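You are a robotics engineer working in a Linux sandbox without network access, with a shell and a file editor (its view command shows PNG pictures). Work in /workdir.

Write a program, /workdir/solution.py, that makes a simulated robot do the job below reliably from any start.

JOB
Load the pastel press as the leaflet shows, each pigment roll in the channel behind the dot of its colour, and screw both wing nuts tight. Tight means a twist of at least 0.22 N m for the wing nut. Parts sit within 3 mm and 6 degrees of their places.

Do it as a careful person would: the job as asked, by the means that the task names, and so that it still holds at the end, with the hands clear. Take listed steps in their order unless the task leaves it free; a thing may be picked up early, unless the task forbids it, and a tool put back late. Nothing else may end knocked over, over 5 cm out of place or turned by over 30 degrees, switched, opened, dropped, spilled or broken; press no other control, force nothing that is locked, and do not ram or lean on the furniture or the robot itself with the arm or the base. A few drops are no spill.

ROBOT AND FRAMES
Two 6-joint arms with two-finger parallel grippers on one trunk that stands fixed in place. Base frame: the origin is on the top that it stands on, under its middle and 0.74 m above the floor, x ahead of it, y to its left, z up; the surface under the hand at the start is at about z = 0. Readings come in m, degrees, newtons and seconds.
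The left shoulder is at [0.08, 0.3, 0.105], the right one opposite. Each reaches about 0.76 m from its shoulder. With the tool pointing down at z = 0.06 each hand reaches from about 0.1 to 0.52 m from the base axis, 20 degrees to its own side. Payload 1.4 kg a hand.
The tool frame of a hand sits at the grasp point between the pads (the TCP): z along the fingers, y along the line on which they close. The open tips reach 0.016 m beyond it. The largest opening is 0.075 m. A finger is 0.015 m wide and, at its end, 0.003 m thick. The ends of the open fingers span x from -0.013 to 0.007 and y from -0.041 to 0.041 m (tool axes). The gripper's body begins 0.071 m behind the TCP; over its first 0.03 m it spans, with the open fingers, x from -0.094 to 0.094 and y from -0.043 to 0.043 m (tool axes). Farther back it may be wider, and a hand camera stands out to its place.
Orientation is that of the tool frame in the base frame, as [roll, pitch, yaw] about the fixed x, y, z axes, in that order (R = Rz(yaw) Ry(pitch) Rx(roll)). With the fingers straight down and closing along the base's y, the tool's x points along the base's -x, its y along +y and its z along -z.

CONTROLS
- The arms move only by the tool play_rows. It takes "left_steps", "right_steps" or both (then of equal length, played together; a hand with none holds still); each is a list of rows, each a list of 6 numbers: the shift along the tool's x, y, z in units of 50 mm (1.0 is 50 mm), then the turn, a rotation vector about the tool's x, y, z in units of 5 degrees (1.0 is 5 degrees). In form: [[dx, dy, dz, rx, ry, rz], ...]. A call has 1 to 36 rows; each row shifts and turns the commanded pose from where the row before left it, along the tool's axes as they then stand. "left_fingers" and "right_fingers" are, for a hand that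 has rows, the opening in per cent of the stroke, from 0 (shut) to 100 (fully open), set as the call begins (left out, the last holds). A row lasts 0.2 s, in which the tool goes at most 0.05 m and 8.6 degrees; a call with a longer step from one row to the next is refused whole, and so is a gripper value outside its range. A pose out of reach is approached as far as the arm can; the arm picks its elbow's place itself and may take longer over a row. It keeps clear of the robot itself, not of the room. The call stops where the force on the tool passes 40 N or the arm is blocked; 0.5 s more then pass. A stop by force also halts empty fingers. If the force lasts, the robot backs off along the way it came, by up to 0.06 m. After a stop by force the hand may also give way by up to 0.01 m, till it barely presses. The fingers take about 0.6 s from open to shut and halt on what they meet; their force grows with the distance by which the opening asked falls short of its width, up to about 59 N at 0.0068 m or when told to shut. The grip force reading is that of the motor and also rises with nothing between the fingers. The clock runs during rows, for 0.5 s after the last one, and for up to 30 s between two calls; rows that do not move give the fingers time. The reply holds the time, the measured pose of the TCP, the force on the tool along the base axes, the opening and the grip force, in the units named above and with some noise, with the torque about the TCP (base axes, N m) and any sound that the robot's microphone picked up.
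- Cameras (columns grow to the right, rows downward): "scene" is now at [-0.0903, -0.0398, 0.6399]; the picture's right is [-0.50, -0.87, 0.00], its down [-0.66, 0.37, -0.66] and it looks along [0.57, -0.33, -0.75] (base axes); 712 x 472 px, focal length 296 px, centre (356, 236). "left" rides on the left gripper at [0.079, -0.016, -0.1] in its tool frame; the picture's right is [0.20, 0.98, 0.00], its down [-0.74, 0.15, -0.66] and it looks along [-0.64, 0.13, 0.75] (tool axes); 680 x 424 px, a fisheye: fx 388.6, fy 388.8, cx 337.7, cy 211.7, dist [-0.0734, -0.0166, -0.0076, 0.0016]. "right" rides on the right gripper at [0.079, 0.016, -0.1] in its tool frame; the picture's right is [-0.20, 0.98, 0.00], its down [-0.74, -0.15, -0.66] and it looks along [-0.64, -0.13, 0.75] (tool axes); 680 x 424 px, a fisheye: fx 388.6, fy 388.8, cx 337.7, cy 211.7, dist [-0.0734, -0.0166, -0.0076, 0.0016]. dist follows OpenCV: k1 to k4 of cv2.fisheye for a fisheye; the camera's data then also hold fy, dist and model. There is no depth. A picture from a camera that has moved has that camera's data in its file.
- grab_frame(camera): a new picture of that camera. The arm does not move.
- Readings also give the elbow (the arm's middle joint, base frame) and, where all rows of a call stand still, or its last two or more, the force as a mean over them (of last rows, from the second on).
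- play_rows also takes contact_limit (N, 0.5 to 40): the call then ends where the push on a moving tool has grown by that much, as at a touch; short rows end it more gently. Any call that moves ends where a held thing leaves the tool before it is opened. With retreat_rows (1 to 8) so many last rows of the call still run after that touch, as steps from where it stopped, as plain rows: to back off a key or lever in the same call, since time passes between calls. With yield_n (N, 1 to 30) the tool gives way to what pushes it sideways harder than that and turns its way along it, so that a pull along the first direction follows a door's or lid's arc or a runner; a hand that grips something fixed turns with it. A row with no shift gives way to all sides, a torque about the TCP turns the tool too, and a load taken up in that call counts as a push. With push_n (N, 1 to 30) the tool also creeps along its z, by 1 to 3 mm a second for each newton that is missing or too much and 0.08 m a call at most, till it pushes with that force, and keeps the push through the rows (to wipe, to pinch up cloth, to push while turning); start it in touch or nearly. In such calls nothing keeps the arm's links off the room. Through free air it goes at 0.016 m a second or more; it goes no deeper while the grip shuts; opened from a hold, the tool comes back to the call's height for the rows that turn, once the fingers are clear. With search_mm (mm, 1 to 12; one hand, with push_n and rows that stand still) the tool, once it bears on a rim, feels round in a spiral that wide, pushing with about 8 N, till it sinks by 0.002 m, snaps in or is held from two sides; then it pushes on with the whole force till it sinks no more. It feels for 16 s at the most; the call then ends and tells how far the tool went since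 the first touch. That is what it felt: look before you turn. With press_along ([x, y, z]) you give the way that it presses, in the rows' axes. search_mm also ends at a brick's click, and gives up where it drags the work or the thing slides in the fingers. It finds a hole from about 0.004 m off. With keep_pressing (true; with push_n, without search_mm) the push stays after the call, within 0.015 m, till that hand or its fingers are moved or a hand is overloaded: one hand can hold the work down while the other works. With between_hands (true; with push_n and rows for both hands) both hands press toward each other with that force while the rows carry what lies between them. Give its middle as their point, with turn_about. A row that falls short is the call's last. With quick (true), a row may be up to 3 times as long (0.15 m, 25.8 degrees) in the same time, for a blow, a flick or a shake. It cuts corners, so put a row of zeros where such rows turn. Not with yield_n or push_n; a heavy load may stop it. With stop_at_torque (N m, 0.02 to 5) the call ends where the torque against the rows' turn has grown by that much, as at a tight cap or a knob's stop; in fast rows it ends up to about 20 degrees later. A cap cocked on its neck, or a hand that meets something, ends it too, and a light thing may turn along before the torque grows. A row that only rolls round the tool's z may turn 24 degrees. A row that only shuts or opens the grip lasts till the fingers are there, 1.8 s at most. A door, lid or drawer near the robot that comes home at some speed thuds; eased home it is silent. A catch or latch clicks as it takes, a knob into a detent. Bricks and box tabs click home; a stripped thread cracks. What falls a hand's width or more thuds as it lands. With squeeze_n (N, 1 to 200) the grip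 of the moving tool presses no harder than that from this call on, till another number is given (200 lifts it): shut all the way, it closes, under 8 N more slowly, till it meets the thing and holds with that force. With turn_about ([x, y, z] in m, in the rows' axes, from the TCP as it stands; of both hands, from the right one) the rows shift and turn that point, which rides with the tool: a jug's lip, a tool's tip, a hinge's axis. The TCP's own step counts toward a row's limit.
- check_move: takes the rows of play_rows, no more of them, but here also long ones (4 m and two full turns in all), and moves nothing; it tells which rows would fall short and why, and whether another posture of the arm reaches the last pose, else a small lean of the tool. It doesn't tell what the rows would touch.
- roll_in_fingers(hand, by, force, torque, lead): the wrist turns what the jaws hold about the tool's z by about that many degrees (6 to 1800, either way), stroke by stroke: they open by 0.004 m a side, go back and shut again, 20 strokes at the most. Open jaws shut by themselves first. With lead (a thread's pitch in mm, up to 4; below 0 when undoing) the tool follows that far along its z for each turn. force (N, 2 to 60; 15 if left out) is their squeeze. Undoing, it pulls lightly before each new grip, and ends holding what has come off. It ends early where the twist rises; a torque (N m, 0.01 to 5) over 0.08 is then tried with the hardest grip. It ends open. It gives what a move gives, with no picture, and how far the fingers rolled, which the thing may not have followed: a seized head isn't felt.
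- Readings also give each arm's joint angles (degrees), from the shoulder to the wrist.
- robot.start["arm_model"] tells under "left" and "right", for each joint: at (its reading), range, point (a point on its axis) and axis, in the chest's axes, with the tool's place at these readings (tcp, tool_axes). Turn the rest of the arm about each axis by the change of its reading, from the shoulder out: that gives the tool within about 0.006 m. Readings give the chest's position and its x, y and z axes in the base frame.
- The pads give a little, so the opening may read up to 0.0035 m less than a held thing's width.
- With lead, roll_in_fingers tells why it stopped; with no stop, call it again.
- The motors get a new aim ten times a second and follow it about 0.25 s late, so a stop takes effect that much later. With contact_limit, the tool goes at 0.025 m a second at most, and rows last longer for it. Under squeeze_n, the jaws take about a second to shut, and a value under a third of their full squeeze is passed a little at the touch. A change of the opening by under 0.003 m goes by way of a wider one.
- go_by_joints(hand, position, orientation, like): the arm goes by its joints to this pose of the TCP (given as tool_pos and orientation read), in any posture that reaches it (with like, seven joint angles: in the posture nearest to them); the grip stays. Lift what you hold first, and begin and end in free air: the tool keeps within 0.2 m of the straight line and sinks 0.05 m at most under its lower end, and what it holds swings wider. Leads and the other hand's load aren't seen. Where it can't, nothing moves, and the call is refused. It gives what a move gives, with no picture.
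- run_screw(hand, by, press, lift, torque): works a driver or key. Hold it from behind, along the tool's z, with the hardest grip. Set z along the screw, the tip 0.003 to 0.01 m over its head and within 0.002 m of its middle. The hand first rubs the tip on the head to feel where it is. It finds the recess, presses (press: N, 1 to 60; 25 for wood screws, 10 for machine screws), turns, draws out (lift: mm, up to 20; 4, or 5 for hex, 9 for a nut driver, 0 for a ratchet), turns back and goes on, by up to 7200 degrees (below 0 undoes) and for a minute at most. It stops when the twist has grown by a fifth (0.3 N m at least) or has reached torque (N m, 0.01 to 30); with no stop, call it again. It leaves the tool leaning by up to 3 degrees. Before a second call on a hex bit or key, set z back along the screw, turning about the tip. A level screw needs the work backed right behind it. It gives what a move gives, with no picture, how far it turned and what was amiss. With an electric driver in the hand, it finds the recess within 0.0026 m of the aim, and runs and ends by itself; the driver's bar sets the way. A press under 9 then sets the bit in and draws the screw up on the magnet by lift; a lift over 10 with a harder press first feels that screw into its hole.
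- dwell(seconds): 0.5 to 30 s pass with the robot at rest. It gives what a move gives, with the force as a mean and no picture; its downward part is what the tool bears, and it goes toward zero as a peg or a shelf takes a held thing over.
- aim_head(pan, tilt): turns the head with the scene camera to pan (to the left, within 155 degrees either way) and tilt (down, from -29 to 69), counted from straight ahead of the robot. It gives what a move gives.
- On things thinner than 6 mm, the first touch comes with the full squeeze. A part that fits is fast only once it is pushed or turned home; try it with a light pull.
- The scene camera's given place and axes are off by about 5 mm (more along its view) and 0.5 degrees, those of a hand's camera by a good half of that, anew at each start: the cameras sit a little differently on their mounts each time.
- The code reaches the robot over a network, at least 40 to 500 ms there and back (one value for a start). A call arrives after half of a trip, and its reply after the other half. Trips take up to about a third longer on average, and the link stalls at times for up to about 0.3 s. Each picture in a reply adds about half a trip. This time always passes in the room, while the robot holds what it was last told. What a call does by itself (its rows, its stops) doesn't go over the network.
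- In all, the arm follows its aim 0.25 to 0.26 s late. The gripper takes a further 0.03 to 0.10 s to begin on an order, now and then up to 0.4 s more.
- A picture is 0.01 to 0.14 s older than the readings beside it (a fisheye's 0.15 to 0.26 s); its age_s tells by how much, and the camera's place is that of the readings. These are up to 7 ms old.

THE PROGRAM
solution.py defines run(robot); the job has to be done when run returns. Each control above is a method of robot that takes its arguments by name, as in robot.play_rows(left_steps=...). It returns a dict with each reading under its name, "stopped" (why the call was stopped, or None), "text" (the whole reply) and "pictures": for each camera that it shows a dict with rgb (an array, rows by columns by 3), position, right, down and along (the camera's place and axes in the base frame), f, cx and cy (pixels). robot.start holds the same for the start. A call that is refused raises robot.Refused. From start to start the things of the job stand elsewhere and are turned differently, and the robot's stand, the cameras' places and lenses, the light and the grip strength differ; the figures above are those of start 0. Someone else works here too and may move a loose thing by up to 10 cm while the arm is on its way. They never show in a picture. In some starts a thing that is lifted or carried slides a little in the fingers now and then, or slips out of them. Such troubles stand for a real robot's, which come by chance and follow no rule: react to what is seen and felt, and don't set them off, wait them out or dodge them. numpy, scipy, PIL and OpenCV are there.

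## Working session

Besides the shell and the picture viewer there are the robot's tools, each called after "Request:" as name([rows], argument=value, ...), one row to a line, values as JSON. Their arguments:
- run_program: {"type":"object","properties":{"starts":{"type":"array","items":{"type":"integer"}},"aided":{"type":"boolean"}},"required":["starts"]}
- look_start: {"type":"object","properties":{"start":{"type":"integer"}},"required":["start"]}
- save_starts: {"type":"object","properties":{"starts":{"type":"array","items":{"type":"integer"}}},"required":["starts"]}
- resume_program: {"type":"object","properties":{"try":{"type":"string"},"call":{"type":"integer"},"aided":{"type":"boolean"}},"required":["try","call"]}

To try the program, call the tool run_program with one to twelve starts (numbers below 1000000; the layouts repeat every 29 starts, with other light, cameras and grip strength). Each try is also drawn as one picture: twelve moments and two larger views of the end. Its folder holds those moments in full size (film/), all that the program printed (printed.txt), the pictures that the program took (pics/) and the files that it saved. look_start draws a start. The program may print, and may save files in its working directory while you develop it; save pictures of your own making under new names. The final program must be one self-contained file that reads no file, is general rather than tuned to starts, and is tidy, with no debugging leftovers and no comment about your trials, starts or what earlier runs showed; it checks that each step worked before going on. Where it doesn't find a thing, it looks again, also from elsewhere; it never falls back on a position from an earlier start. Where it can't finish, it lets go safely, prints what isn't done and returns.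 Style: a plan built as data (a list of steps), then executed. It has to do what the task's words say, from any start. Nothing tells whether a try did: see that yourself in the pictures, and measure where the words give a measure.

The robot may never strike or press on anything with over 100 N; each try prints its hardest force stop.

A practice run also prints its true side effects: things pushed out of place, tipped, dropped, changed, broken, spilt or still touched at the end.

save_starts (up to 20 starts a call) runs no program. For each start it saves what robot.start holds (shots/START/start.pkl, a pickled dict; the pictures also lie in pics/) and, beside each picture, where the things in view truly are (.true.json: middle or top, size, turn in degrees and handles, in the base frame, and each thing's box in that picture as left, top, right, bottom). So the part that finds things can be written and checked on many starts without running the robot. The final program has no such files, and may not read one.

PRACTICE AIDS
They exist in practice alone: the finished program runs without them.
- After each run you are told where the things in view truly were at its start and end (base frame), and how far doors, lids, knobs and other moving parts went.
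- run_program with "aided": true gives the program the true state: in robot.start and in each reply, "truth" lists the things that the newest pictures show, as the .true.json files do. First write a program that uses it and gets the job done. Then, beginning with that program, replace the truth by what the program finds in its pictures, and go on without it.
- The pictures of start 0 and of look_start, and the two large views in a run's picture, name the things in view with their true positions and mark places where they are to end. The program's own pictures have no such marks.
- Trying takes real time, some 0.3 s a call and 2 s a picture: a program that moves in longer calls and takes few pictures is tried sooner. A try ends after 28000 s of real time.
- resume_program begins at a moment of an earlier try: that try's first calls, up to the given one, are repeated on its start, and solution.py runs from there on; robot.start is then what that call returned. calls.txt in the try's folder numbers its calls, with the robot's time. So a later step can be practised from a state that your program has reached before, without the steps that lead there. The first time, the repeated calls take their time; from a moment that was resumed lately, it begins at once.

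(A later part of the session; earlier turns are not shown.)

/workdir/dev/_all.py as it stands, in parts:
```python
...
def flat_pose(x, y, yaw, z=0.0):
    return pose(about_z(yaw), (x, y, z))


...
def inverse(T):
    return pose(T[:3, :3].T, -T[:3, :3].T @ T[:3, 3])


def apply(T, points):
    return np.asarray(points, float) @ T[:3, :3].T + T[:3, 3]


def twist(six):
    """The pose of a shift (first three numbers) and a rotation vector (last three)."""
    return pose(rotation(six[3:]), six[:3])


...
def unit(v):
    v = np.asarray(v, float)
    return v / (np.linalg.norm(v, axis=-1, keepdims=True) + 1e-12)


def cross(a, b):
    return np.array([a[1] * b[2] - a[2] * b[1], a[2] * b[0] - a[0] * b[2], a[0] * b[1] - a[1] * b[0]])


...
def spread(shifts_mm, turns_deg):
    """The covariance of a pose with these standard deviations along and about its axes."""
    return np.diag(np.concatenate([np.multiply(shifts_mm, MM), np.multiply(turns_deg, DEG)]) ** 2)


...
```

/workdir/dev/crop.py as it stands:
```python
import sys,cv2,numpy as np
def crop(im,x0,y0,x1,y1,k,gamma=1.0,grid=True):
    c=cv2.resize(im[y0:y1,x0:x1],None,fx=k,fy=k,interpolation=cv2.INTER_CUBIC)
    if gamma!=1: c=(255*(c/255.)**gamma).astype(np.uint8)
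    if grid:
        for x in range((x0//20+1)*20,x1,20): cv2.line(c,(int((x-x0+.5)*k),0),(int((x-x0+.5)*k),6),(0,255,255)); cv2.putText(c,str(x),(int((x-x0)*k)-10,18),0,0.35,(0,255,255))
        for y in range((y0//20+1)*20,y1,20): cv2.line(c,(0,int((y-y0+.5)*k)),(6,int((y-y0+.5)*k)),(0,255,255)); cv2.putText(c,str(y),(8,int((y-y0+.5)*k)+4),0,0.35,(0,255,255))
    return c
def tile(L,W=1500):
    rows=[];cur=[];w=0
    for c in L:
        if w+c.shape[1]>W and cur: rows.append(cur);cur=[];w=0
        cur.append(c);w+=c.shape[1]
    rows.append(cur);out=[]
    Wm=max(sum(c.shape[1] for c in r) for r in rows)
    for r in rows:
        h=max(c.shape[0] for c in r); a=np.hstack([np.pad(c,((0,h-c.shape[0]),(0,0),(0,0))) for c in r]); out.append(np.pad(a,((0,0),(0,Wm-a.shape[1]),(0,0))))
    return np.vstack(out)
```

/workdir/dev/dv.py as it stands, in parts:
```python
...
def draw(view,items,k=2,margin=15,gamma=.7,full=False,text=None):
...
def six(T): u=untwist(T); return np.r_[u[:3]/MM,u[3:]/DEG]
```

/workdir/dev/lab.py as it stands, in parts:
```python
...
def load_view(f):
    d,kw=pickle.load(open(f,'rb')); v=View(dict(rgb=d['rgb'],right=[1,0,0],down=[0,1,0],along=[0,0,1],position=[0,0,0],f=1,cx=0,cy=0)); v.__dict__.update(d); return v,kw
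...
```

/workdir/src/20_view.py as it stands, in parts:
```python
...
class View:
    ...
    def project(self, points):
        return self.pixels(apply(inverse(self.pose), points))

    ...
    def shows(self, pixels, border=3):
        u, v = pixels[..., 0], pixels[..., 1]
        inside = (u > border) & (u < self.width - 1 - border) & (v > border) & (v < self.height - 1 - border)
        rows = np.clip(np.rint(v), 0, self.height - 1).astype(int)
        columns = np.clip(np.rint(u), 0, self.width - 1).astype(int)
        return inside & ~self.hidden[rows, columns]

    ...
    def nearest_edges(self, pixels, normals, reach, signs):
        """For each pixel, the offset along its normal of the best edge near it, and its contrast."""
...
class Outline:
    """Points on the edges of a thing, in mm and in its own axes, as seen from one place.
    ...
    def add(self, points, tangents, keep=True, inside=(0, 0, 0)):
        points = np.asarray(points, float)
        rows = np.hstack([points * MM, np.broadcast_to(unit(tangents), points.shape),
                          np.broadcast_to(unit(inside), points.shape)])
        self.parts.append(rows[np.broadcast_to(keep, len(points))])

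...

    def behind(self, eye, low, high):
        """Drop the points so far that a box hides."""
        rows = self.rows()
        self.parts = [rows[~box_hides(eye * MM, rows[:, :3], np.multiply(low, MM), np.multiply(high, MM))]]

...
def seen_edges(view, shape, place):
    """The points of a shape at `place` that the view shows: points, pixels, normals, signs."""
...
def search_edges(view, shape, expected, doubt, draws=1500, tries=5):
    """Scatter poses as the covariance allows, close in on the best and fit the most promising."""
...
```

```bash
cd /workdir; cat dev/dv.py dev/lab.py dev/sh.py dev/dbg.py; cat solution.py
```

```text
"""dev helpers"""
import sys,glob,pickle,json,os
sys.path.insert(0,'/workdir/dev')
from crop import crop,tile
def source(): return ''.join(open(f).read() for f in sorted(glob.glob('/workdir/src/*.py')))
exec(compile(source(),'/workdir/dev/_all.py','exec'))
open('/workdir/dev/_all.py','w').write(source())
np.set_printoptions(suppress=True,linewidth=200,precision=2)
def draw(view,items,k=2,margin=15,gamma=.7,full=False,text=None):
    im=cv2.resize((255*(view.rgb[...,::-1]/255.)**gamma).astype(np.uint8),None,fx=k,fy=k,interpolation=cv2.INTER_CUBIC); A=[]
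    for (shape,place),col in zip(items,[(255,0,255),(0,255,0),(0,128,255),(255,255,0)]*5):
        _,uv,_,_=seen_edges(view,shape,place); A.append(uv)
        for u in uv: cv2.circle(im,tuple(((u+.5)*k).astype(int)),1,col,-1)
    uv=np.vstack(A) if A else []
    if not full and len(uv):
        lo=(np.clip(uv.min(0)-margin,0,[view.width,view.height])*k).astype(int); hi=(np.clip(uv.max(0)+margin,0,[view.width,view.height])*k).astype(int)
        im=im[lo[1]:hi[1],lo[0]:hi[0]].copy()
    if text: cv2.putText(im,text,(3,13),0,0.45,(0,255,255),1)
    return im
def start_of(s): return pickle.load(open(f'/workdir/shots/{s}/start.pkl','rb'))
def truth_of(s):
    T={}
    for c in ['scene','left','right']:
        for t in json.load(open(f'/workdir/shots/{s}/pics/000_{c}.true.json'))['things']: T[(t['name'],tuple(t['centre']))]=t
    return list(T.values())
def six(T): u=untwist(T); return np.r_[u[:3]/MM,u[3:]/DEG]
"""dev harness: call counting, logging, checkpoints"""
import dv
from dv import *
import time,re
RUN=os.path.basename(os.getcwd()); START=int(re.search(r'start(\d+)',RUN).group(1)) if 'start' in RUN else -1
LOG=open('log.txt','a',buffering=1) if START>=0 else sys.stdout
def log(*a): print(*a,file=LOG)
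class Spy:
    def __init__(s,robot,n=0): s.r=robot; s.n=n; s.start=robot.start; s.Refused=robot.Refused; s.truth={}; s.note(robot.start)
    def note(s,r):
        for t in r.get('truth') or []: s.truth.setdefault(t['name'],[])
        names={t['name'] for t in r.get('truth') or []}
        for n in names: s.truth[n]=[t for t in r['truth'] if t['name']==n]
    def __getattr__(s,k):
        if k.startswith('__') or k=='r': raise AttributeError(k)
        f=getattr(s.r,k)
        def g(**kw):
            s.n+=1; r=f(**kw); s.note(r)
            if r.get('stopped'): log('   STOP',s.n,r['stopped'])
            for l in r.get('text','').split('\n'):
                if k!='grab_frame' and l and not re.match(r'(time_s|left|right|chest|head)',l): log('   text',s.n,l)
            return r
        return g
    def __getstate__(s): return {}
def save(name,robot,*things):
    os.makedirs('/workdir/ck',exist_ok=True); pickle.dump((robot.n,robot.truth,things),open(f'/workdir/ck/{START}_{name}.pkl','wb')); log('CHECKPOINT',name,robot.n); print('ck',name,robot.n)
def restore(name,robot):
    n,truth,things=pickle.load(open(f'/workdir/ck/{START}_{name}.pkl','rb')); spy=Spy(robot,n); spy.truth={**truth,**spy.truth}
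    for t in things:
        if hasattr(t,'robot'): t.robot=spy
    return (spy,*things)
def shot(robot,view,items,tag=''):
    os.makedirs('dbg',exist_ok=True); cv2.imwrite(f'dbg/{robot.n:04d}{tag}.jpg',draw(view,items,k=2,full=True,gamma=.8,text=f'{robot.n} {tag}'))
def keep(robot,view,**kw):
    os.makedirs('views',exist_ok=True); d={k:v for k,v in view.__dict__.items() if k not in('channels','edge_distances')}; pickle.dump((d,kw),open(f'views/{robot.n:04d}.pkl','wb'))
def load_view(f):
    d,kw=pickle.load(open(f,'rb')); v=View(dict(rgb=d['rgb'],right=[1,0,0],down=[0,1,0],along=[0,0,1],position=[0,0,0],f=1,cx=0,cy=0)); v.__dict__.update(d); return v,kw
def true_place(t,dz): return flat_pose(*t['centre'][:2],t['yaw']*DEG,t['centre'][2]-dz)
def reachable(hand,T):
    q,short=hand.arm.solve(T); return short==0 and hand.arm.room(q)>0
def least_lean(hand,p,heading,more=2,lo=0):
    for lean in range(lo,70):
        if reachable(hand,pose(pointing(heading,lean*DEG),p)): return (lean+(more if lean>lo else 0))*DEG
def jmove(hand,T,**kw):
    q0=hand.joints(); q1=hand.arm.solve(T)[0]; n=2
    while True:
        Ts=[hand.arm.tool(q0+(q1-q0)*i/n) for i in range(n+1)]; D=[untwist(inverse(a)@b) for a,b in zip(Ts,Ts[1:])]
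        if max(np.linalg.norm(d[:3]) for d in D)<0.03 and max(np.linalg.norm(d[3:]) for d in D)<0.1: break
        n+=1
    hand.run([q0+(q1-q0)*i/n for i in list(range(1,n))+[n-.35,n]],**kw)
def begin(robot):
    """aided start-up: calibrate at the press"""
    robot=Spy(robot); b=robot.truth['press work board'][0]; side='right' if abs(b['yaw'])<160 else 'left'
    hand=Hand(robot,side,flat_pose(*b['centre'][:2],b['yaw']*DEG)); C=hand.calibration; P=C.press()
    ax=np.arctan2(*(P[:2,3]-hand.arm.foot)[::-1]); views=[]
    for dh,lean,back,z in [(0,5,.05,.14),(-45,15,.04,.13),(40,15,.04,.13),(-20,30,.0,.125),(0,0,.09,.12)]:
        h=ax+dh*DEG; p=np.r_[P[:2,3]-back*np.array([np.cos(h),np.sin(h)]),z]
        jmove(hand,pose(pointing(h,least_lean(hand,p,h,lo=lean)),p)); v=hand.look(); views.append(v)
        log('fix',hand.fix(v),robot.n)
        if len(views)==3:
            m=View(robot.start['pictures'][side]); m.channels=np.mean([x.channels for x in views],0); m.pose=C.mount
            f=search_edges(m,fingers_outline(.075),np.eye(4),spread([3,3,3],[.25]*3)); log('fingers',f.share,six(f.place))
            C.see_fingers(inverse(C.mount)@f.place,f.noise())
    return robot,hand
def status(hand,T,tag=''):
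    log(tag,hand.robot.n,'miss',hand.miss(T,(0,0,0),np.r_[[1/MM]*3,[1/DEG]*3]),'F',hand.force(),hand.torque(),'load',round(hand.load,3),'open',hand.opening())
def good(hand,T):
    q,short=hand.arm.solve(T); return short==0 and hand.arm.room(q)>0 and q[2]>38*DEG
def best_lean(hand,places,lo=0):
    for lean in range(lo,70):
        if all(good(hand,pose(pointing(h,lean*DEG),p)) for p,h in places): return lean*DEG
def mould_grasp(M,lean,along=0,clear=2.5*MM):
    T=M@pose(pointing(0,lean),(0,0,0)); low=apply(T,[(.0064,0,.016),(-.0065,0,.015)])[:,2].min(); mid=apply(T,(0,0,.011))
    return shift(*(apply(M,(along,0,0))[:2]-mid[:2]),M[2,3]+clear-low)@T
def outward(hand,M):
    ax=np.arctan2(*(M[:2,3]-hand.arm.foot)[::-1]); return flat_pose(*M[:2,3],ax+wrap(yaw_of(M)-ax,np.pi),M[2,3])
def block(v,place,h): v.blocks.append((place,np.array([-.0845,-.0305,-.0015]),np.array([.0845,.0305,h+.0015])))
from dv import *
G=dict(dx=34.5,dy=-41.7,dr=7.1,sx=69.,sr=4.,zt=23.4,zc=18.,lx=60.6,ly=61.3,ex=110.8,ey=46.5,zs=74.,tr=3.1,
       hx=69.,hr=4.5,cx=34.5,cw=8.2,cl=23.,mx=83.,my=29.,mz=18.,uz=20.,ur=4.5)
def press(eye,g=G):
    o=Outline()
    o.rim(eye,-95,95,-52,40,g['zt'],which='far')
    for x in (-1,0,1): o.arc((x*g['dx'],g['dy'],g['zt']),g['dr'],20)
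    o.rim(eye,-g['lx'],g['lx'],-6-g['ly'],-53,g['zc'],sides=(0,1,3),step=5.1)
    o.rim(eye,-g['lx'],g['lx'],41,-6+g['ly'],g['zc'],sides=(1,2,3),step=5.1)
    o.rim(eye,96,g['ex'],-6-g['ey'],-6+g['ey'],g['zc'],sides=(0,1,2),step=5.1)
    o.rim(eye,-g['ex'],-96,-6-g['ey'],-6+g['ey'],g['zc'],sides=(0,2,3),step=5.1)
    o.behind(eye,(-95,-52,10),(95,40,g['zt']-.1))
    for x in (-69,69): o.behind(eye,(x-5,-5,20),(x+5,5,76))
    for x in (-g['sx'],g['sx']):
        f=o.column(eye,x,0,g['sr'],27,71)
        o.arc((x,0,g['zt']),g['sr'],5,f,2.0)
        o.arc((x,0,g['zs']),g['tr'],5,f+np.pi,2.0)
    return o
def slab(o,eye,a,b,h):
    o.rim(eye,-a,a,-b,b,h); o.rim(eye,-a,a,-b,b,0,which='near')
    for sx in (-1,1):
        for sy in (-1,1):
            if (eye[0]*sx>a) or (eye[1]*sy>b): o.line((sx*a,sy*b,0),(sx*a,sy*b,h))
def lower(eye,g=G):
    o=Outline(); slab(o,eye,g['mx'],g['my'],g['mz'])
    for x in (-1,1): o.arc((x*g['hx'],0,g['mz']),g['hr'],16,inside=(-1,0,0))
    for x in (-1,0,1): o.rim(eye,x*g['cx']-g['cw'],x*g['cx']+g['cw'],-g['cl'],g['cl'],g['mz'],inside=(-1,0,0),step=4.1)
    return o
def upper(eye,g=G):
    o=Outline(); slab(o,eye,g['mx'],g['my'],g['uz'])
    for x in (-1,1): o.arc((x*g['hx'],0,g['uz']),g['ur'],16)
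    return o
def old_mask(v,hand='right'):
    m=np.zeros((v.height,v.width),np.uint8)
    p=np.array([(222,168),(238,168),(246,200),(265,374),(330,376),(345,396),(478,392),(440,130),(456,130),(618,305),(560,424),(95,424),(115,320),(175,238)],float)
    if hand=='left': p[:,0]=2*337.7-p[:,0]
    cv2.fillPoly(m,[p.astype(np.int32)],1); m=cv2.dilate(m,np.ones((9,9),np.uint8))
    Y,X=np.mgrid[:v.height,:v.width]; m[np.hypot(X-338,Y-212)>350]=1
    v.hidden=m>0
def true_pose(tr,name,dz):
    t=[t for t in tr if t['name'].startswith(name) or name in t['name']][0]
    return flat_pose(*t['centre'][:2],t['yaw']*DEG,t['centre'][2]-dz*MM)
def bundle(items,keys,G=G,prior=1.0):
    """items: [view,shape,place]"""
    for it in range(4):
        obs=[]
        for v,sh,T in items:
            rel=inverse(v.pose)@T; eye=inverse(rel)[:3,3]/MM; rows=sh(eye,G).rows()
            px=v.pixels(apply(rel,rows[:,:3])); al=unit(v.pixels(apply(rel,rows[:,:3]+.2*MM*rows[:,3:6]))-px); n=al[:,::-1]*(1,-1)
            off,c=v.nearest_edges(px,n,3 if it<2 else 2,rows[:,6:]); ok=v.shows(px)&(c>.025)
            obs.append((rel,eye,rows,px+off[:,None]*n,n,ok,np.clip(c/.1,0,1)))
        def f(x):
            g=dict(G); g.update({k:G[k]+x[i] for i,k in enumerate(keys)}); r=[x[:len(keys)]*.3/prior]
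            for j,((v,sh,T),(rel,eye,rows,q,n,ok,w)) in enumerate(zip(items,obs)):
                d=x[len(keys)+6*j:][:6]*np.r_[MM,MM,MM,DEG,DEG,DEG]; P=sh(eye,g).rows()[:,:3]
                if len(P)!=len(q): P=rows[:,:3]
                r.append((((v.pixels(apply(rel@twist(d),P))-q)*n).sum(1)*np.sqrt(w))[ok])
            return np.concatenate(r)
        s=least_squares(f,np.zeros(len(keys)+6*len(items)),loss='cauchy',f_scale=.5,max_nfev=8,diff_step=None)
        for i,k in enumerate(keys): G[k]+=s.x[i]
        for j,i in enumerate(items): i[2]=i[2]@twist(s.x[len(keys)+6*j:][:6]*np.r_[MM,MM,MM,DEG,DEG,DEG])
    print({k:round(float(G[k]),2) for k in keys},np.median(np.abs(s.fun)))
import sys,glob,cv2,numpy as np
sys.path.insert(0,'/workdir/dev')
from crop import tile
# dbg.py glob scale [x0 y0 x1 y1 in original px]
fs=sum([sorted(glob.glob(g)) for g in sys.argv[1].split(',')],[]); k=float(sys.argv[2]); L=[]
for f in fs:
    im=cv2.imread(f); s=im.shape[1]/680
    if len(sys.argv)>3: x0,y0,x1,y1=[int(float(a)*s) for a in sys.argv[3:7]]; im=im[y0:y1,x0:x1]
    im=cv2.resize(im,None,fx=k/s,fy=k/s,interpolation=cv2.INTER_AREA if k<s else cv2.INTER_CUBIC); cv2.putText(im,f.split('start')[-1].replace('/dbg','').replace('/pics','')[:-4],(3,im.shape[0]-5),0,.45,(0,255,255),1); L.append(im)
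cv2.imwrite('/workdir/v/a.png',tile(L,1900))
import sys; sys.path.insert(0,'/workdir/dev')
from lab import *
def run(robot):
    robot,hand,held=restore('above',robot); C=hand.calibration
    def at(x=0,y=0,z=0,yaw=0): return outward(hand,C.press())@flat_pose(x*MM,y*MM,yaw*DEG,STUD_TOP+z*MM)@inverse(held)
    def now(): return six(inverse(outward(hand,C.press()))@hand.tool()@held)
    W=(1,1,.5,.03,.04,.07); pt=apply(held,(0,0,0))
    for x,y,yaw in [(0,1.5,0),(0,-1.5,0),(0,2.5,0),(0,-2.5,0),(1.5,0,0),(-1.5,0,0),(2.5,0,0),(-2.5,0,0),(0,0,1.3),(0,0,-1.3)]:
        hand.shiver(hand.arm.solve(at(x,y,3.5,yaw))[0],.4,10,2); hand.settle(at(x,y,2,yaw),.6*MM,pt,W,3); log('try',x,y,yaw,now())
        hand.move(at(x,y,-7,yaw),step=1.5*MM,free=False); log('    ',now(),hand.force())
        hand.move(at(0,0,5,0),step=3*MM,free=False)
    v=hand.look(); f=search_edges(v,lower_outline,hand.tool()@held,spread([2,2,2],[2,2,2]),300); new=inverse(hand.tool())@f.place; log('slip',six(inverse(held)@new)); held=new
    hand.shiver(hand.arm.solve(at(0,0,3.5))[0],.4,10,2); hand.settle(at(0,0,2),.5*MM,pt,W,4)
    for z in (-7,-25,-45,-55):
        hand.move(at(z=z),step=3*MM,free=False); log('down',z,now(),hand.force())
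    M=hand.tool()@held
    hand.load=0; hand.run([hand.joints()],free=False); log('rest',now(),hand.force()); hand.grip(.075,3); log('open',now(),hand.force())
    hand.doubt[6]=0; hand.doubt[:,6]=0; hand.doubt[:6,:6]+=spread([1]*3,[.3]*3)
    hand.move(raised(hand.tool(),.05)); v=hand.look(); block(v,M,.018); log(hand.fix(v)); v.blocks=[]; f=search_edges(v,lower_outline,M,spread([2,2,2],[2,2,2]),300); log('placed',f.share,six(inverse(outward(hand,C.press()))@f.place)); shot(robot,v,[(lower_outline,f.place)])
    save('lower',robot,hand)
    # look at roll and nut
    for name,dz in (('red pigment roll',0),('wing nut',0)):
        t=robot.truth[name][0]; p=np.array(t['centre']); h=np.arctan2(*(p[:2]-hand.arm.foot)[::-1])
        for dh,lean,up in [(0,0,.05),(-50,0,.035),(40,15,.035),(-80,25,.035)]:
            T=pose(pointing(h+dh*DEG,lean*DEG),p+(0,0,up))
            jmove(hand,raised(T,.05)); hand.move(T); v=hand.look(); keep(robot,v,truth=t,press=C.press())
```

```bash
cd /workdir; ls runs/010_start37/views; cat > dev/a.py <<'E'
from lab import *
L=[]
for f in sorted(glob.glob('/workdir/runs/010_start37/views/*.pkl')):
    v,kw=load_view(f); print(f,kw['truth'],six(kw['press']))
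    L.append(v.rgb[...,::-1].copy())
cv2.imwrite('/workdir/v/a.png',tile(L,2100))
E
python dev/a.py; cat shots/8/pics/000_scene.true.json | head -c 3000
```

```text
0100.pkl
0103.pkl
0106.pkl
0109.pkl
0112.pkl
0115.pkl
0118.pkl
0121.pkl
/workdir/runs/010_start37/views/0100.pkl {'name': 'red pigment roll', 'centre': [0.281, -0.136, 0.026], 'size': [0.016, 0.045, 0.016], 'yaw': 135.0, 'tilt': 0, 'foot_top_z': [0.018, 0.034]} [ 444.52 -262.1     0.      0.      0.    134.66]
/workdir/runs/010_start37/views/0103.pkl {'name': 'red pigment roll', 'centre': [0.281, -0.136, 0.026], 'size': [0.016, 0.045, 0.016], 'yaw': 135.0, 'tilt': 0, 'foot_top_z': [0.018, 0.034]} [ 444.52 -262.1     0.      0.      0.    134.66]
/workdir/runs/010_start37/views/0106.pkl {'name': 'red pigment roll', 'centre': [0.281, -0.136, 0.026], 'size': [0.016, 0.045, 0.016], 'yaw': 135.0, 'tilt': 0, 'foot_top_z': [0.018, 0.034]} [ 444.52 -262.1     0.      0.      0.    134.66]
/workdir/runs/010_start37/views/0109.pkl {'name': 'red pigment roll', 'centre': [0.281, -0.136, 0.026], 'size': [0.016, 0.045, 0.016], 'yaw': 135.0, 'tilt': 0, 'foot_top_z': [0.018, 0.034]} [ 444.52 -262.1     0.      0.      0.    134.66]
/workdir/runs/010_start37/views/0112.pkl {'name': 'wing nut', 'centre': [0.351, -0.045, 0.023], 'size': [0.041, 0.018, 0.025], 'yaw': 135.0, 'tilt': 0, 'foot_top_z': [0.01, 0.035]} [ 444.52 -262.1     0.      0.      0.    134.66]
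/workdir/runs/010_start37/views/0115.pkl {'name': 'wing nut', 'centre': [0.351, -0.045, 0.023], 'size': [0.041, 0.018, 0.025], 'yaw': 135.0, 'tilt': 0, 'foot_top_z': [0.01, 0.035]} [ 444.52 -262.1     0.      0.      0.    134.66]
/workdir/runs/010_start37/views/0118.pkl {'name': 'wing nut', 'centre': [0.351, -0.045, 0.023], 'size': [0.041, 0.018, 0.025], 'yaw': 135.0, 'tilt': 0, 'foot_top_z': [0.01, 0.035]} [ 444.52 -262.1     0.      0.      0.    134.66]
/workdir/runs/010_start37/views/0121.pkl {'name': 'wing nut', 'centre': [0.351, -0.045, 0.023], 'size': [0.041, 0.018, 0.025], 'yaw': 135.0, 'tilt': 0, 'foot_top_z': [0.01, 0.035]} [ 444.52 -262.1     0.      0.      0.    134.66]
{"time_s": 0.0, "things": [{"name": "lower mould", "centre": [0.582, -0.196, 0.019], "size": [0.166, 0.058, 0.018], "yaw": 139.0, "tilt": 0, "foot_top_z": [0.01, 0.028], "box": [249, 113, 294, 167]}, {"name": "steel-backed upper mould", "centre": [0.598, -0.443, 0.02], "size": [0.166, 0.058, 0.02], "yaw": -45.0, "tilt": 0, "foot_top_z": [0.01, 0.03], "box": [337, 79, 372, 127]}, {"name": "blue pigment roll", "centre": [0.242, -0.098, 0.026], "size": [0.016, 0.045, 0.016], "yaw": 135.0, "tilt": 0, "foot_top_z": [0.018, 0.034], "box": [282, 253, 307, 266]}, {"name": "yellow pigment roll", "centre": [0.203, -0.059, 0.026], "size": [0.016, 0.045, 0.016], "yaw": 135.0, "tilt": 0, "foot_top_z": [0.018, 0.034], "box": [271, 278, 297, 292]}, {"name": "red pigment roll", "centre": [0.281, -0.136, 0.026], "size": [0.016, 0.045, 0.016], "yaw": 135.0, "tilt": 0, "foot_top_z": [0.018, 0.034], "box": [292, 230, 316, 242]}, {"name": "wing nut", "centre": [0.351, -0.045, 0.023], "size": [0.041, 0.018, 0.025], "yaw": 135.0, "tilt": 0, "foot_top_z": [0.01, 0.035], "box": [242, 220, 254, 240]}, {"name": "wing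 nut", "centre": [0.291, 0.016, 0.023], "size": [0.041, 0.018, 0.025], "yaw": 135.0, "tilt": 0, "foot_top_z": [0.01, 0.035], "box": [223, 255, 237, 277]}, {"name": "press bed", "centre": [0.455, -0.252, 0.042], "size": [0.19, 0.092, 0.064], "yaw": 135.0, "tilt": 0, "foot_top_z": [0.01, 0.074], "box": [284, 125, 346, 199]}, {"name": "press work board", "centre": [0.45, -0.257, 0.011], "size": [0.76, 0.3, 0.021], "yaw": 135.0, "tilt": 0, "foot_top_z": [0.0, 0.021], "box": [180, 70, 393, 339]}, {"name": "leaflet", "centre": [0.317, -0.535, 0.133], "size": [0.42, 0.193, 0.265], "yaw": 139.0, "tilt": 0, "foot_top_z": [0.0, 0.265], "box": [398, 2, 520, 240]}]}
```

View /workdir/v/a.png

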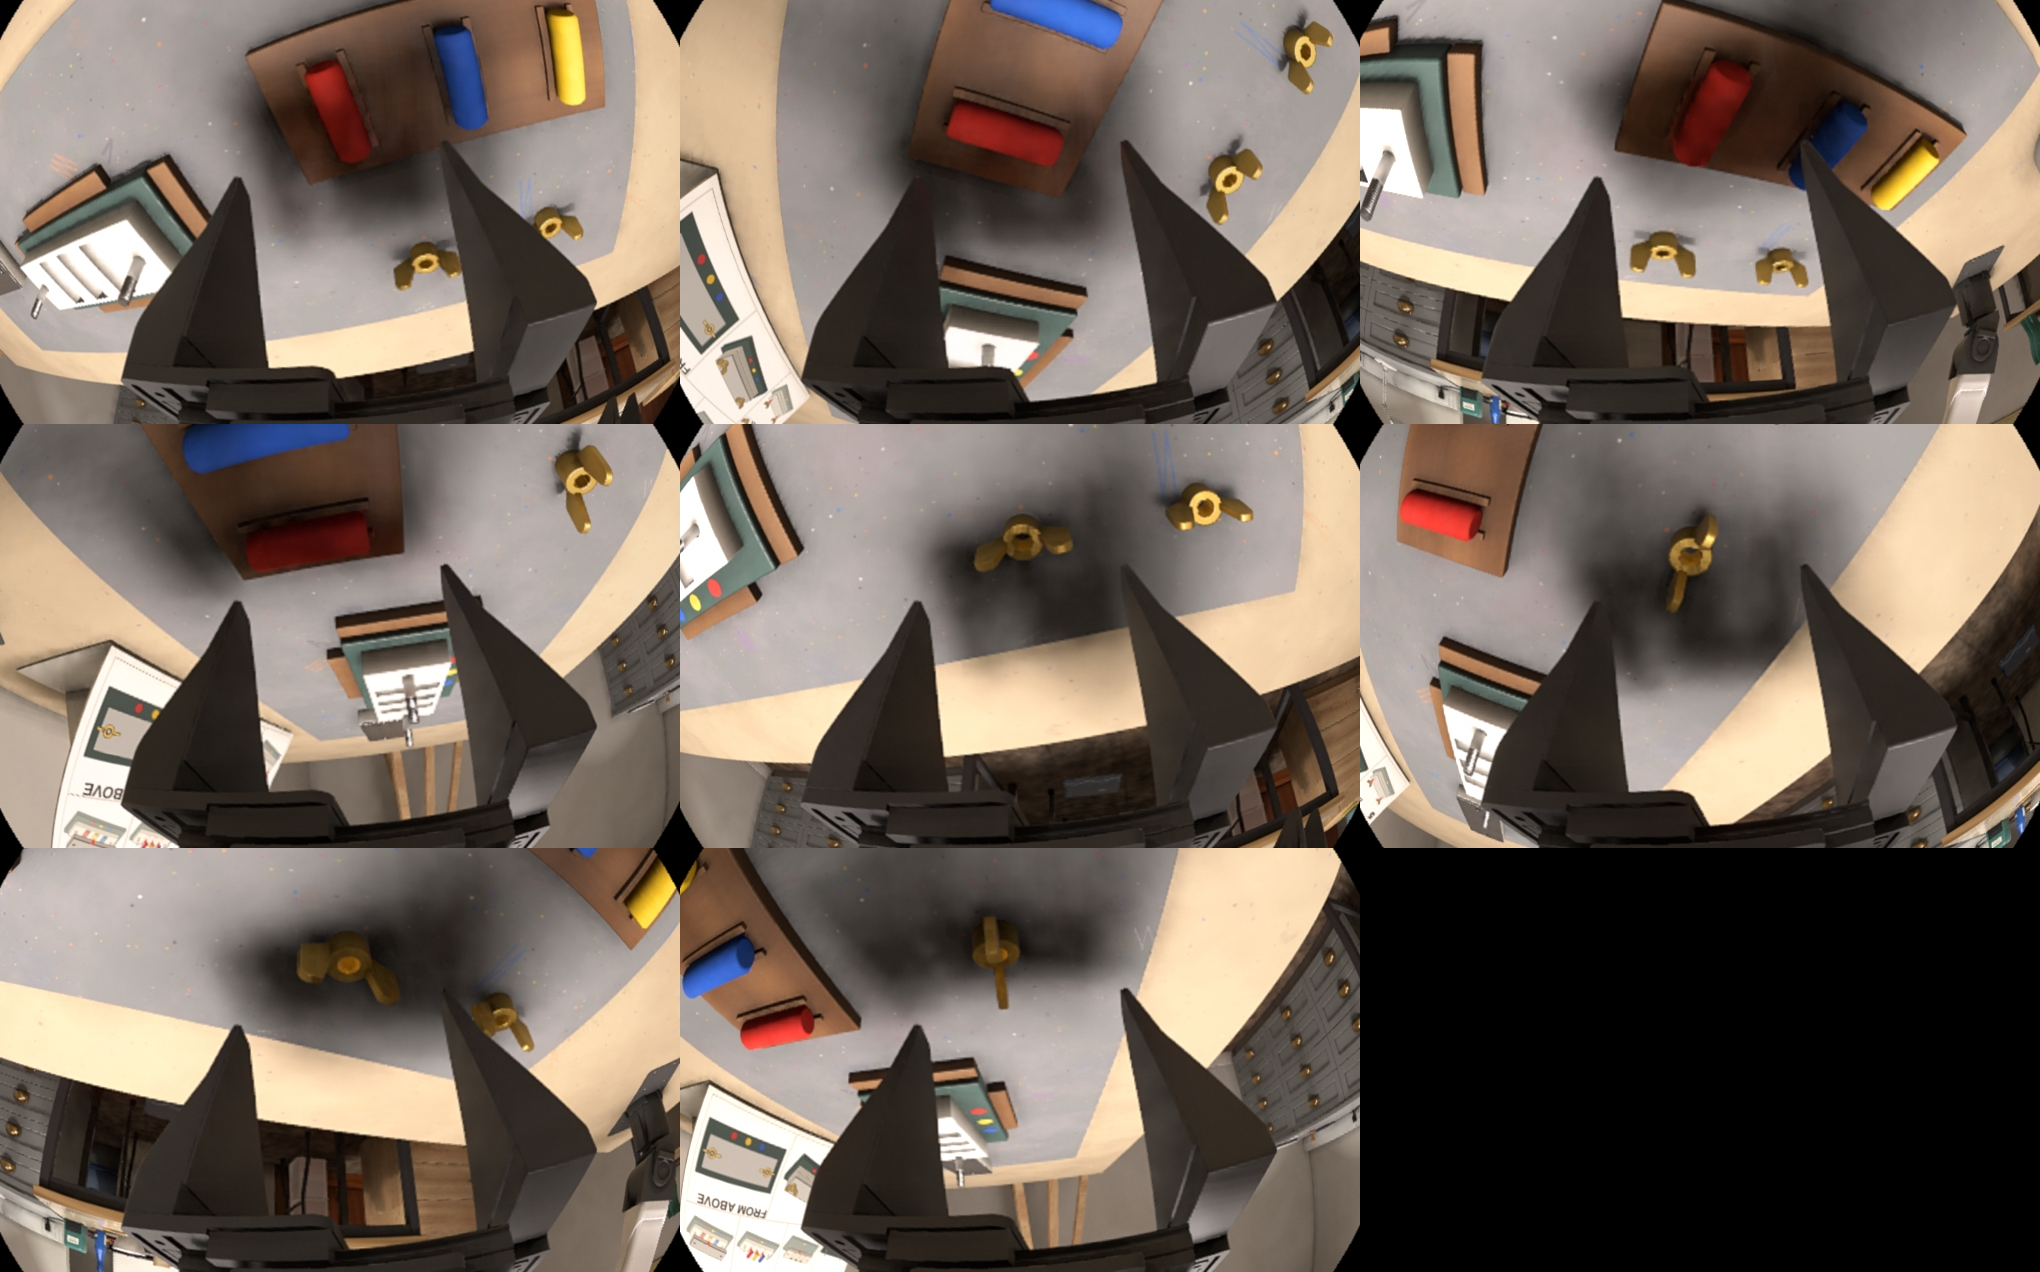

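View /workdir/start0/pics/000_scene.png

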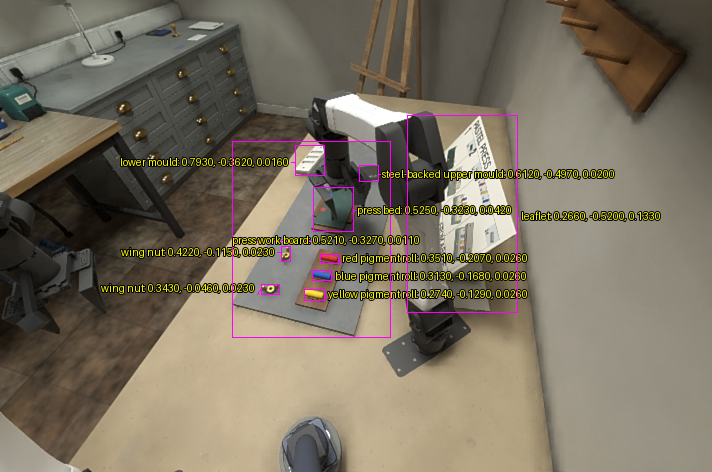

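```bash
cd /workdir; python - <<'E'
import re
s=open('src/20_view.py').read()
s=s.replace('''    def behind(self, eye, low, high):''','''    def silhouette(self, eye, bodies, step=2.0, **options):
        """The outer edge of some convex bodies together, each given by its corners."""
        ahead = unit(-eye)
        right = unit(cross(ahead, np.eye(3)[np.abs(ahead).argmin()]))

        def flat(points):
            local = (points - eye) @ np.array([right, cross(ahead, right), ahead]).T
            return (1000 * local[:, :2] / local[:, 2:]).astype(np.float32)
        hulls = [body[cv2.convexHull(flat(body), clockwise=True, returnPoints=False).ravel()] for body in bodies]
        for hull in hulls:
            sides = np.roll(hull, -1, 0) - hull
            lengths = np.linalg.norm(np.cross(sides, ahead), axis=1) + 1e-9
            ends = np.cumsum(lengths)
            marks = np.arange(step / 2, ends[-1], step)
            side = np.searchsorted(ends, marks)
            points = hull[side] + sides[side] * (1 - (ends[side] - marks) / lengths[side])[:, None]
            keep = np.ones(len(points), bool)
            for other in (flat(other) for other in hulls if other is not hull):
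                along, to = unit(np.roll(other, -1, 0) - other), flat(points)[:, None] - other
                keep &= (along[:, 0] * to[..., 1] - along[:, 1] * to[..., 0]).max(1) > 3
            self.add(points, sides[side], keep, **options)

    def behind(self, eye, low, high):''')
open('src/20_view.py','w').write(s)
E
cat > dev/a.py <<'E'
from lab import *
def ring(r,z,n=24): a=np.arange(n)*2*np.pi/n; return np.stack([r*np.cos(a),r*np.sin(a),np.full(n,z)],1)
G=dict(r0=9.,r1=8.6,h=12.,t=2.,x0=7.,z0=3.,x1=19.,z1=13.,x2=20.5,z2=20.,x3=18.,z3=25.,x4=13.5,z4=25.,x5=7.,z5=12.)
def bodies(g):
    w=np.array([(g[f'x{i}'],y*g['t'],g[f'z{i}']) for i in range(6) for y in (-1,1)])
    return [np.vstack([ring(g['r0'],0),ring(g['r1'],g['h'])]),w,w*(-1,1,1)]
def shape(g):
    def f(eye):
        o=Outline(); o.silhouette(eye,bodies(g),1.5,inside=(0,0,1)); return o
    return f
items=[]
for f in sorted(glob.glob('/workdir/runs/010_start37/views/*.pkl')):
    v,kw=load_view(f); D=kw['press']@inverse(flat_pose(.45,-.257,135*DEG))
    for c in [(.351,-.045),(.291,.016)]:
        T=D@flat_pose(*c,135*DEG,.010); px=v.project(T[:3,3])
        if not v.shows(px,25): continue
        fit=search_edges(v,shape(G),T,spread([5,5,.5],[1,1,5]),1500)
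        print(f[-8:],c,round(fit.share,2),fit.count,six(inverse(T)@fit.place))
        if fit.count>45: items.append([v,fit.place])
def sd(v,T,B,q):
    out=[]
    for b in B:
        p=v.project(apply(T,b*MM)); p=p[cv2.convexHull(p.astype(np.float32),clockwise=True,returnPoints=False).ravel()]
        a=unit(np.roll(p,-1,0)-p); to=q[:,None]-p; out.append((a[:,0]*to[...,1]-a[:,1]*to[...,0]).max(1))
    return np.min(out,0)
keys=list(G); S=np.r_[MM,MM,MM,DEG,DEG,DEG]
for it in range(4):
    obs=[]
    for v,T in items:
        P,px,n,sg=seen_edges(v,shape(G),T); off,c=v.nearest_edges(px,n,4 if it<1 else 3,sg); obs.append((px+off[:,None]*n)[c>.03])
    def f(x):
        g={k:G[k]+x[i] for i,k in enumerate(keys)}; B=bodies(g); r=[x[:len(keys)]*.3]
        for j,((v,T),q) in enumerate(zip(items,obs)):
            T2=T@twist(x[len(keys)+6*j:][:6]*S); r+=[sd(v,T2,B,q),[(T2[2,3]-.01)/MM*1.,T2[2,0]/DEG,T2[2,1]/DEG]]
        return np.concatenate(r)
    s=least_squares(f,np.zeros(len(keys)+6*len(items))+1e-3,loss='soft_l1',f_scale=.5,max_nfev=6)
    for i,k in enumerate(keys): G[k]+=s.x[i]
    for j,i in enumerate(items): i[1]=i[1]@twist(s.x[len(keys)+6*j:][:6]*S)
    print({k:round(float(G[k]),1) for k in keys},np.median(np.abs(s.fun)))
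for v,T in items: print(six(T))
cv2.imwrite('/workdir/v/a.png',tile([draw(v,[(shape(G),T)],k=4,margin=6) for v,T in items],1900))
E
python dev/a.py
```

```text
0100.pkl (0.351, -0.045) 0.53 67 [ 3.47 -1.45 -0.24  0.64  0.07 -0.16]
0100.pkl (0.291, 0.016) 0.67 45 [ 4.88 -1.13  0.05  0.31  0.18  3.07]
0103.pkl (0.351, -0.045) 0.52 72 [ 2.76 -1.66 -0.27 -0.03  0.04 -0.61]
0103.pkl (0.291, 0.016) 0.51 64 [ 3.69  0.06 -0.2   0.   -0.22  2.71]
0106.pkl (0.351, -0.045) 0.49 82 [ 5.09 -4.11  0.06  1.08 -0.3   2.03]
0106.pkl (0.291, 0.016) 0.64 75 [ 6.93 -3.29  0.08  0.77 -0.02  2.37]
0109.pkl (0.351, -0.045) 0.59 70 [ 1.57 -0.8  -0.36 -0.   -0.24 -0.82]
0112.pkl (0.351, -0.045) 0.6 72 [ 2.56 -0.57 -0.06 -0.7   0.29 -0.24]
0112.pkl (0.291, 0.016) 0.58 67 [ 3.33  0.53 -0.15 -0.22 -0.36  0.72]
0115.pkl (0.351, -0.045) 0.67 63 [ 2.7   0.31 -0.17 -0.15  0.27  0.02]
0118.pkl (0.351, -0.045) 0.49 75 [ 3.57 -0.9  -0.18  0.05 -0.09  1.72]
0118.pkl (0.291, 0.016) 0.7 53 [ 4.71  0.   -0.15  0.24  0.57  1.38]
0121.pkl (0.351, -0.045) 0.7 62 [ 2.23  0.62 -0.41  1.45 -0.39 -1.21]
{'r0': 8.9, 'r1': 8.5, 'h': 11.9, 't': 2.1, 'x0': 7.0, 'z0': 3.0, 'x1': 19.1, 'z1': 12.9, 'x2': 20.5, 'z2': 20.0, 'x3': 18.0, 'z3': 25.0, 'x4': 13.5, 'z4': 25.0, 'x5': 7.0, 'z5': 12.0} 0.44209563774300775
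{'r0': 8.8, 'r1': 8.5, 'h': 11.8, 't': 2.2, 'x0': 7.1, 'z0': 2.9, 'x1': 19.3, 'z1': 12.8, 'x2': 20.5, 'z2': 20.0, 'x3': 18.1, 'z3': 25.0, 'x4': 13.4, 'z4': 25.0, 'x5': 7.0, 'z5': 12.0} 0.38280234728467466
{'r0': 8.7, 'r1': 8.6, 'h': 11.7, 't': 2.2, 'x0': 7.1, 'z0': 2.8, 'x1': 19.4, 'z1': 12.7, 'x2': 20.5, 'z2': 20.0, 'x3': 18.1, 'z3': 25.0, 'x4': 13.4, 'z4': 25.0, 'x5': 7.0, 'z5': 12.0} 0.3780531077319105
{'r0': 8.7, 'r1': 8.6, 'h': 11.6, 't': 2.2, 'x0': 7.2, 'z0': 2.8, 'x1': 19.6, 'z1': 12.5, 'x2': 20.5, 'z2': 20.0, 'x3': 18.1, 'z3': 25.0, 'x4': 13.3, 'z4': 25.0, 'x5': 7.1, 'z5': 12.0} 0.3664972409121847
[345.31 -46.02   9.72   0.22   0.78 134.5 ]
[345.92 -46.43   9.62  -0.09  -0.03 134.05]
[284.53  14.45   9.84   0.26  -0.11 137.37]
[346.12 -43.07   9.98   0.89   1.13 136.7 ]
[284.62  19.07  10.06   0.4    0.91 137.03]
[346.13 -47.89   9.49   0.27  -0.12 133.86]
[345.27 -47.38   9.9   -0.7   -0.7  134.43]
[284.38  13.77   9.81   0.3   -0.47 135.37]
[344.58 -47.86   9.81  -0.41  -0.07 134.7 ]
[344.82 -46.47   9.71   0.12  -0.   136.39]
[283.79  15.1    9.74  -0.56   0.55 136.05]
[344.73 -48.34   9.56   1.17   1.53 133.43]
```

View /workdir/v/a.png

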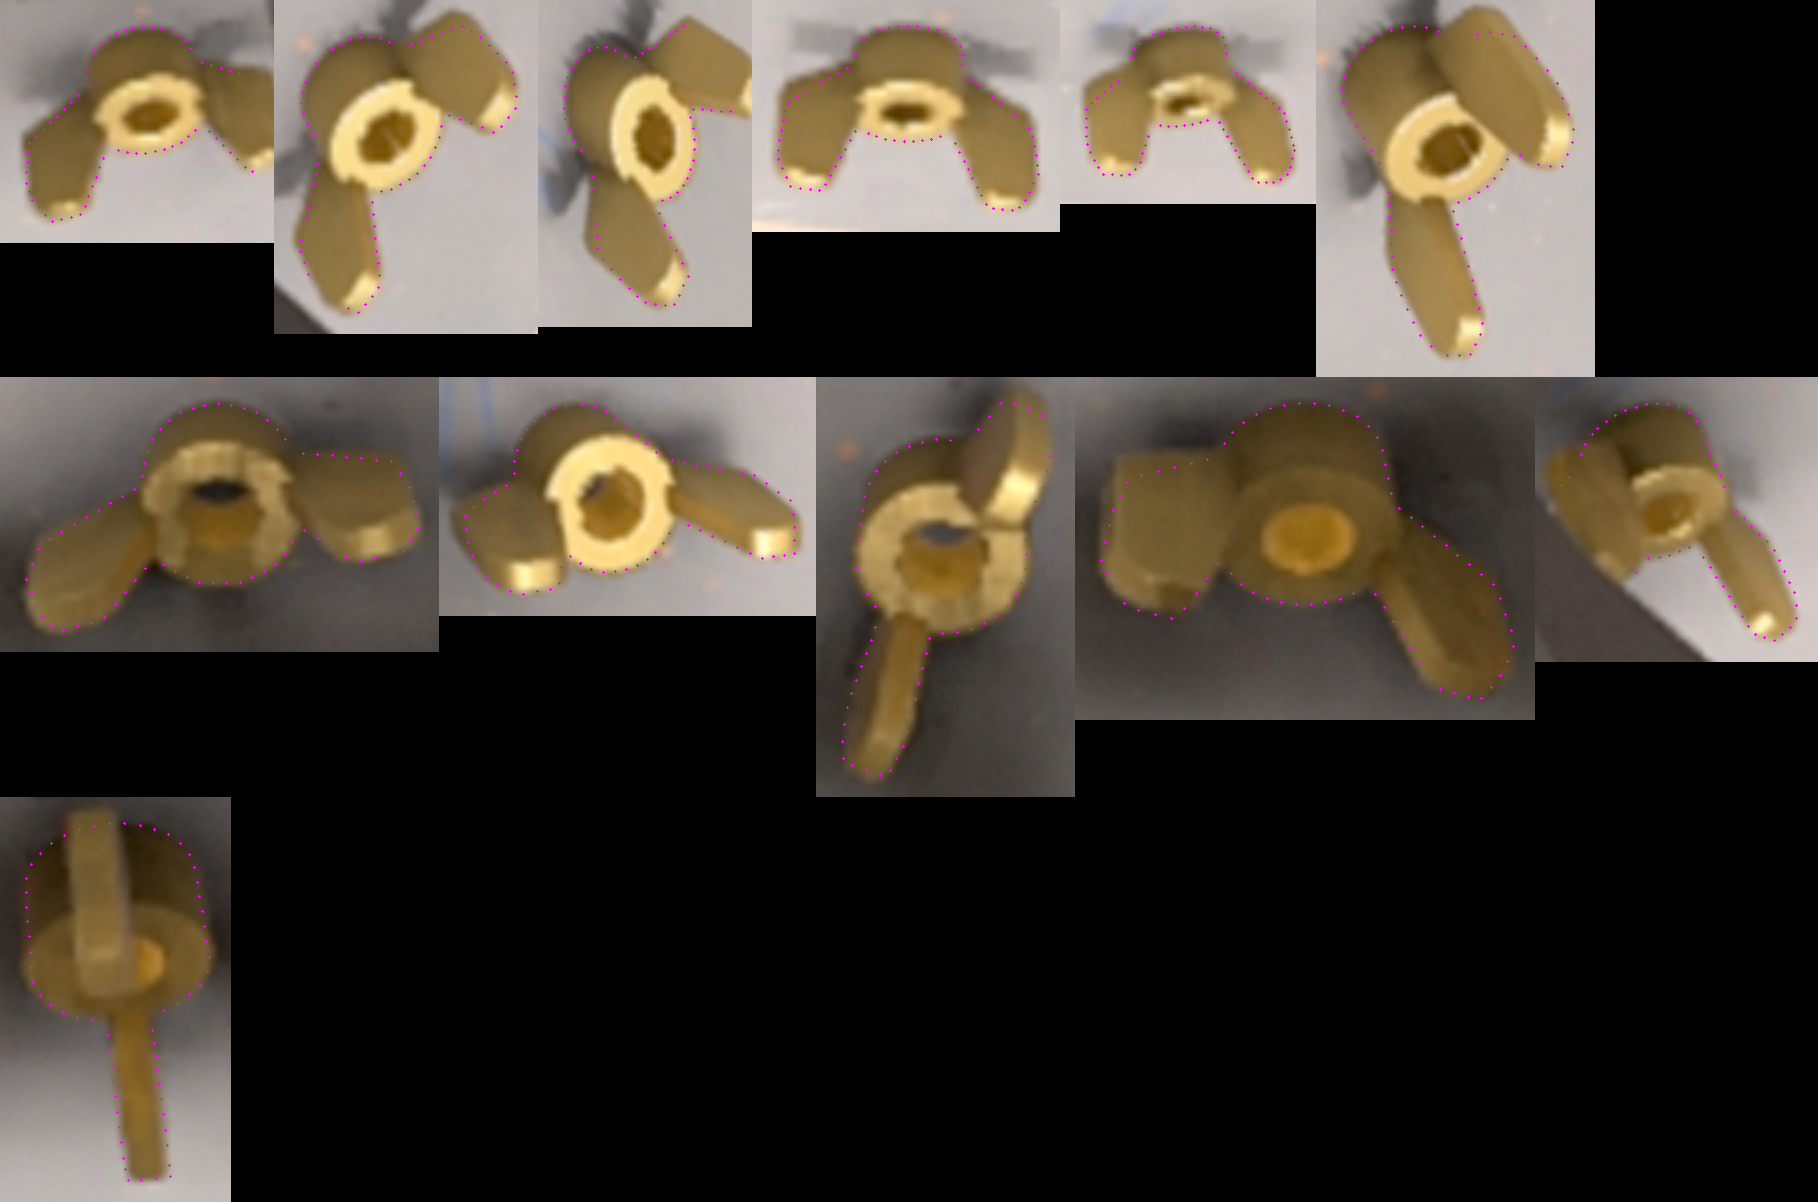

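```bash
cd /workdir; sed -i 's/+1e-3,loss/,loss/; s/max_nfev=6/max_nfev=12/; s/x1=19.,z1=13./x1=20.5,z1=11./' dev/a.py; time python dev/a.py | tail -17
```

```text
{'r0': 8.8, 'r1': 8.9, 'h': 10.9, 't': 1.8, 'x0': 10.1, 'z0': 3.7, 'x1': 20.3, 'z1': 9.4, 'x2': 20.6, 'z2': 22.0, 'x3': 18.0, 'z3': 24.9, 'x4': 12.6, 'z4': 24.7, 'x5': 7.7, 'z5': 11.7} 0.15292703675435707
{'r0': 8.7, 'r1': 8.9, 'h': 10.9, 't': 1.8, 'x0': 10.3, 'z0': 3.9, 'x1': 20.3, 'z1': 9.4, 'x2': 20.5, 'z2': 22.3, 'x3': 17.6, 'z3': 25.0, 'x4': 12.5, 'z4': 24.5, 'x5': 8.1, 'z5': 12.6} 0.14918806734964424
{'r0': 8.7, 'r1': 8.9, 'h': 10.9, 't': 1.8, 'x0': 10.6, 'z0': 4.1, 'x1': 20.3, 'z1': 9.4, 'x2': 20.5, 'z2': 22.3, 'x3': 17.8, 'z3': 25.0, 'x4': 12.5, 'z4': 24.6, 'x5': 8.3, 'z5': 13.1} 0.1585529959629507
{'r0': 8.7, 'r1': 8.9, 'h': 10.9, 't': 1.8, 'x0': 10.7, 'z0': 4.2, 'x1': 20.3, 'z1': 9.4, 'x2': 20.5, 'z2': 22.3, 'x3': 17.9, 'z3': 24.9, 'x4': 12.5, 'z4': 24.6, 'x5': 8.3, 'z5': 13.3} 0.15578023659300877
[345.78 -45.28   9.64  -0.08   0.03 134.62]
[284.52  16.08   9.92  -0.12  -0.05 134.71]
[346.   -46.3    9.78   0.22   0.09 135.1 ]
[284.89  15.02   9.89  -0.05   0.11 134.91]
[346.23 -43.39  10.49   0.18   0.11 135.2 ]
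[284.84  19.64  10.21   0.6   -0.42 135.69]
[345.58 -47.78  10.06   0.28   0.18 135.  ]
[345.1  -47.41  10.32   0.06   0.07 134.97]
[284.5   14.01   9.65  -0.01   0.12 134.68]
[344.53 -47.81   9.83   0.57   0.51 134.84]
[344.79 -46.78  10.25  -0.08   0.28 134.59]
[283.81  14.99   9.94   0.25  -0.4  134.76]
[344.1  -47.63  10.58   0.93   0.46 134.61]
real	0m19.639s
user	0m22.934s
sys	0m0.250s
```

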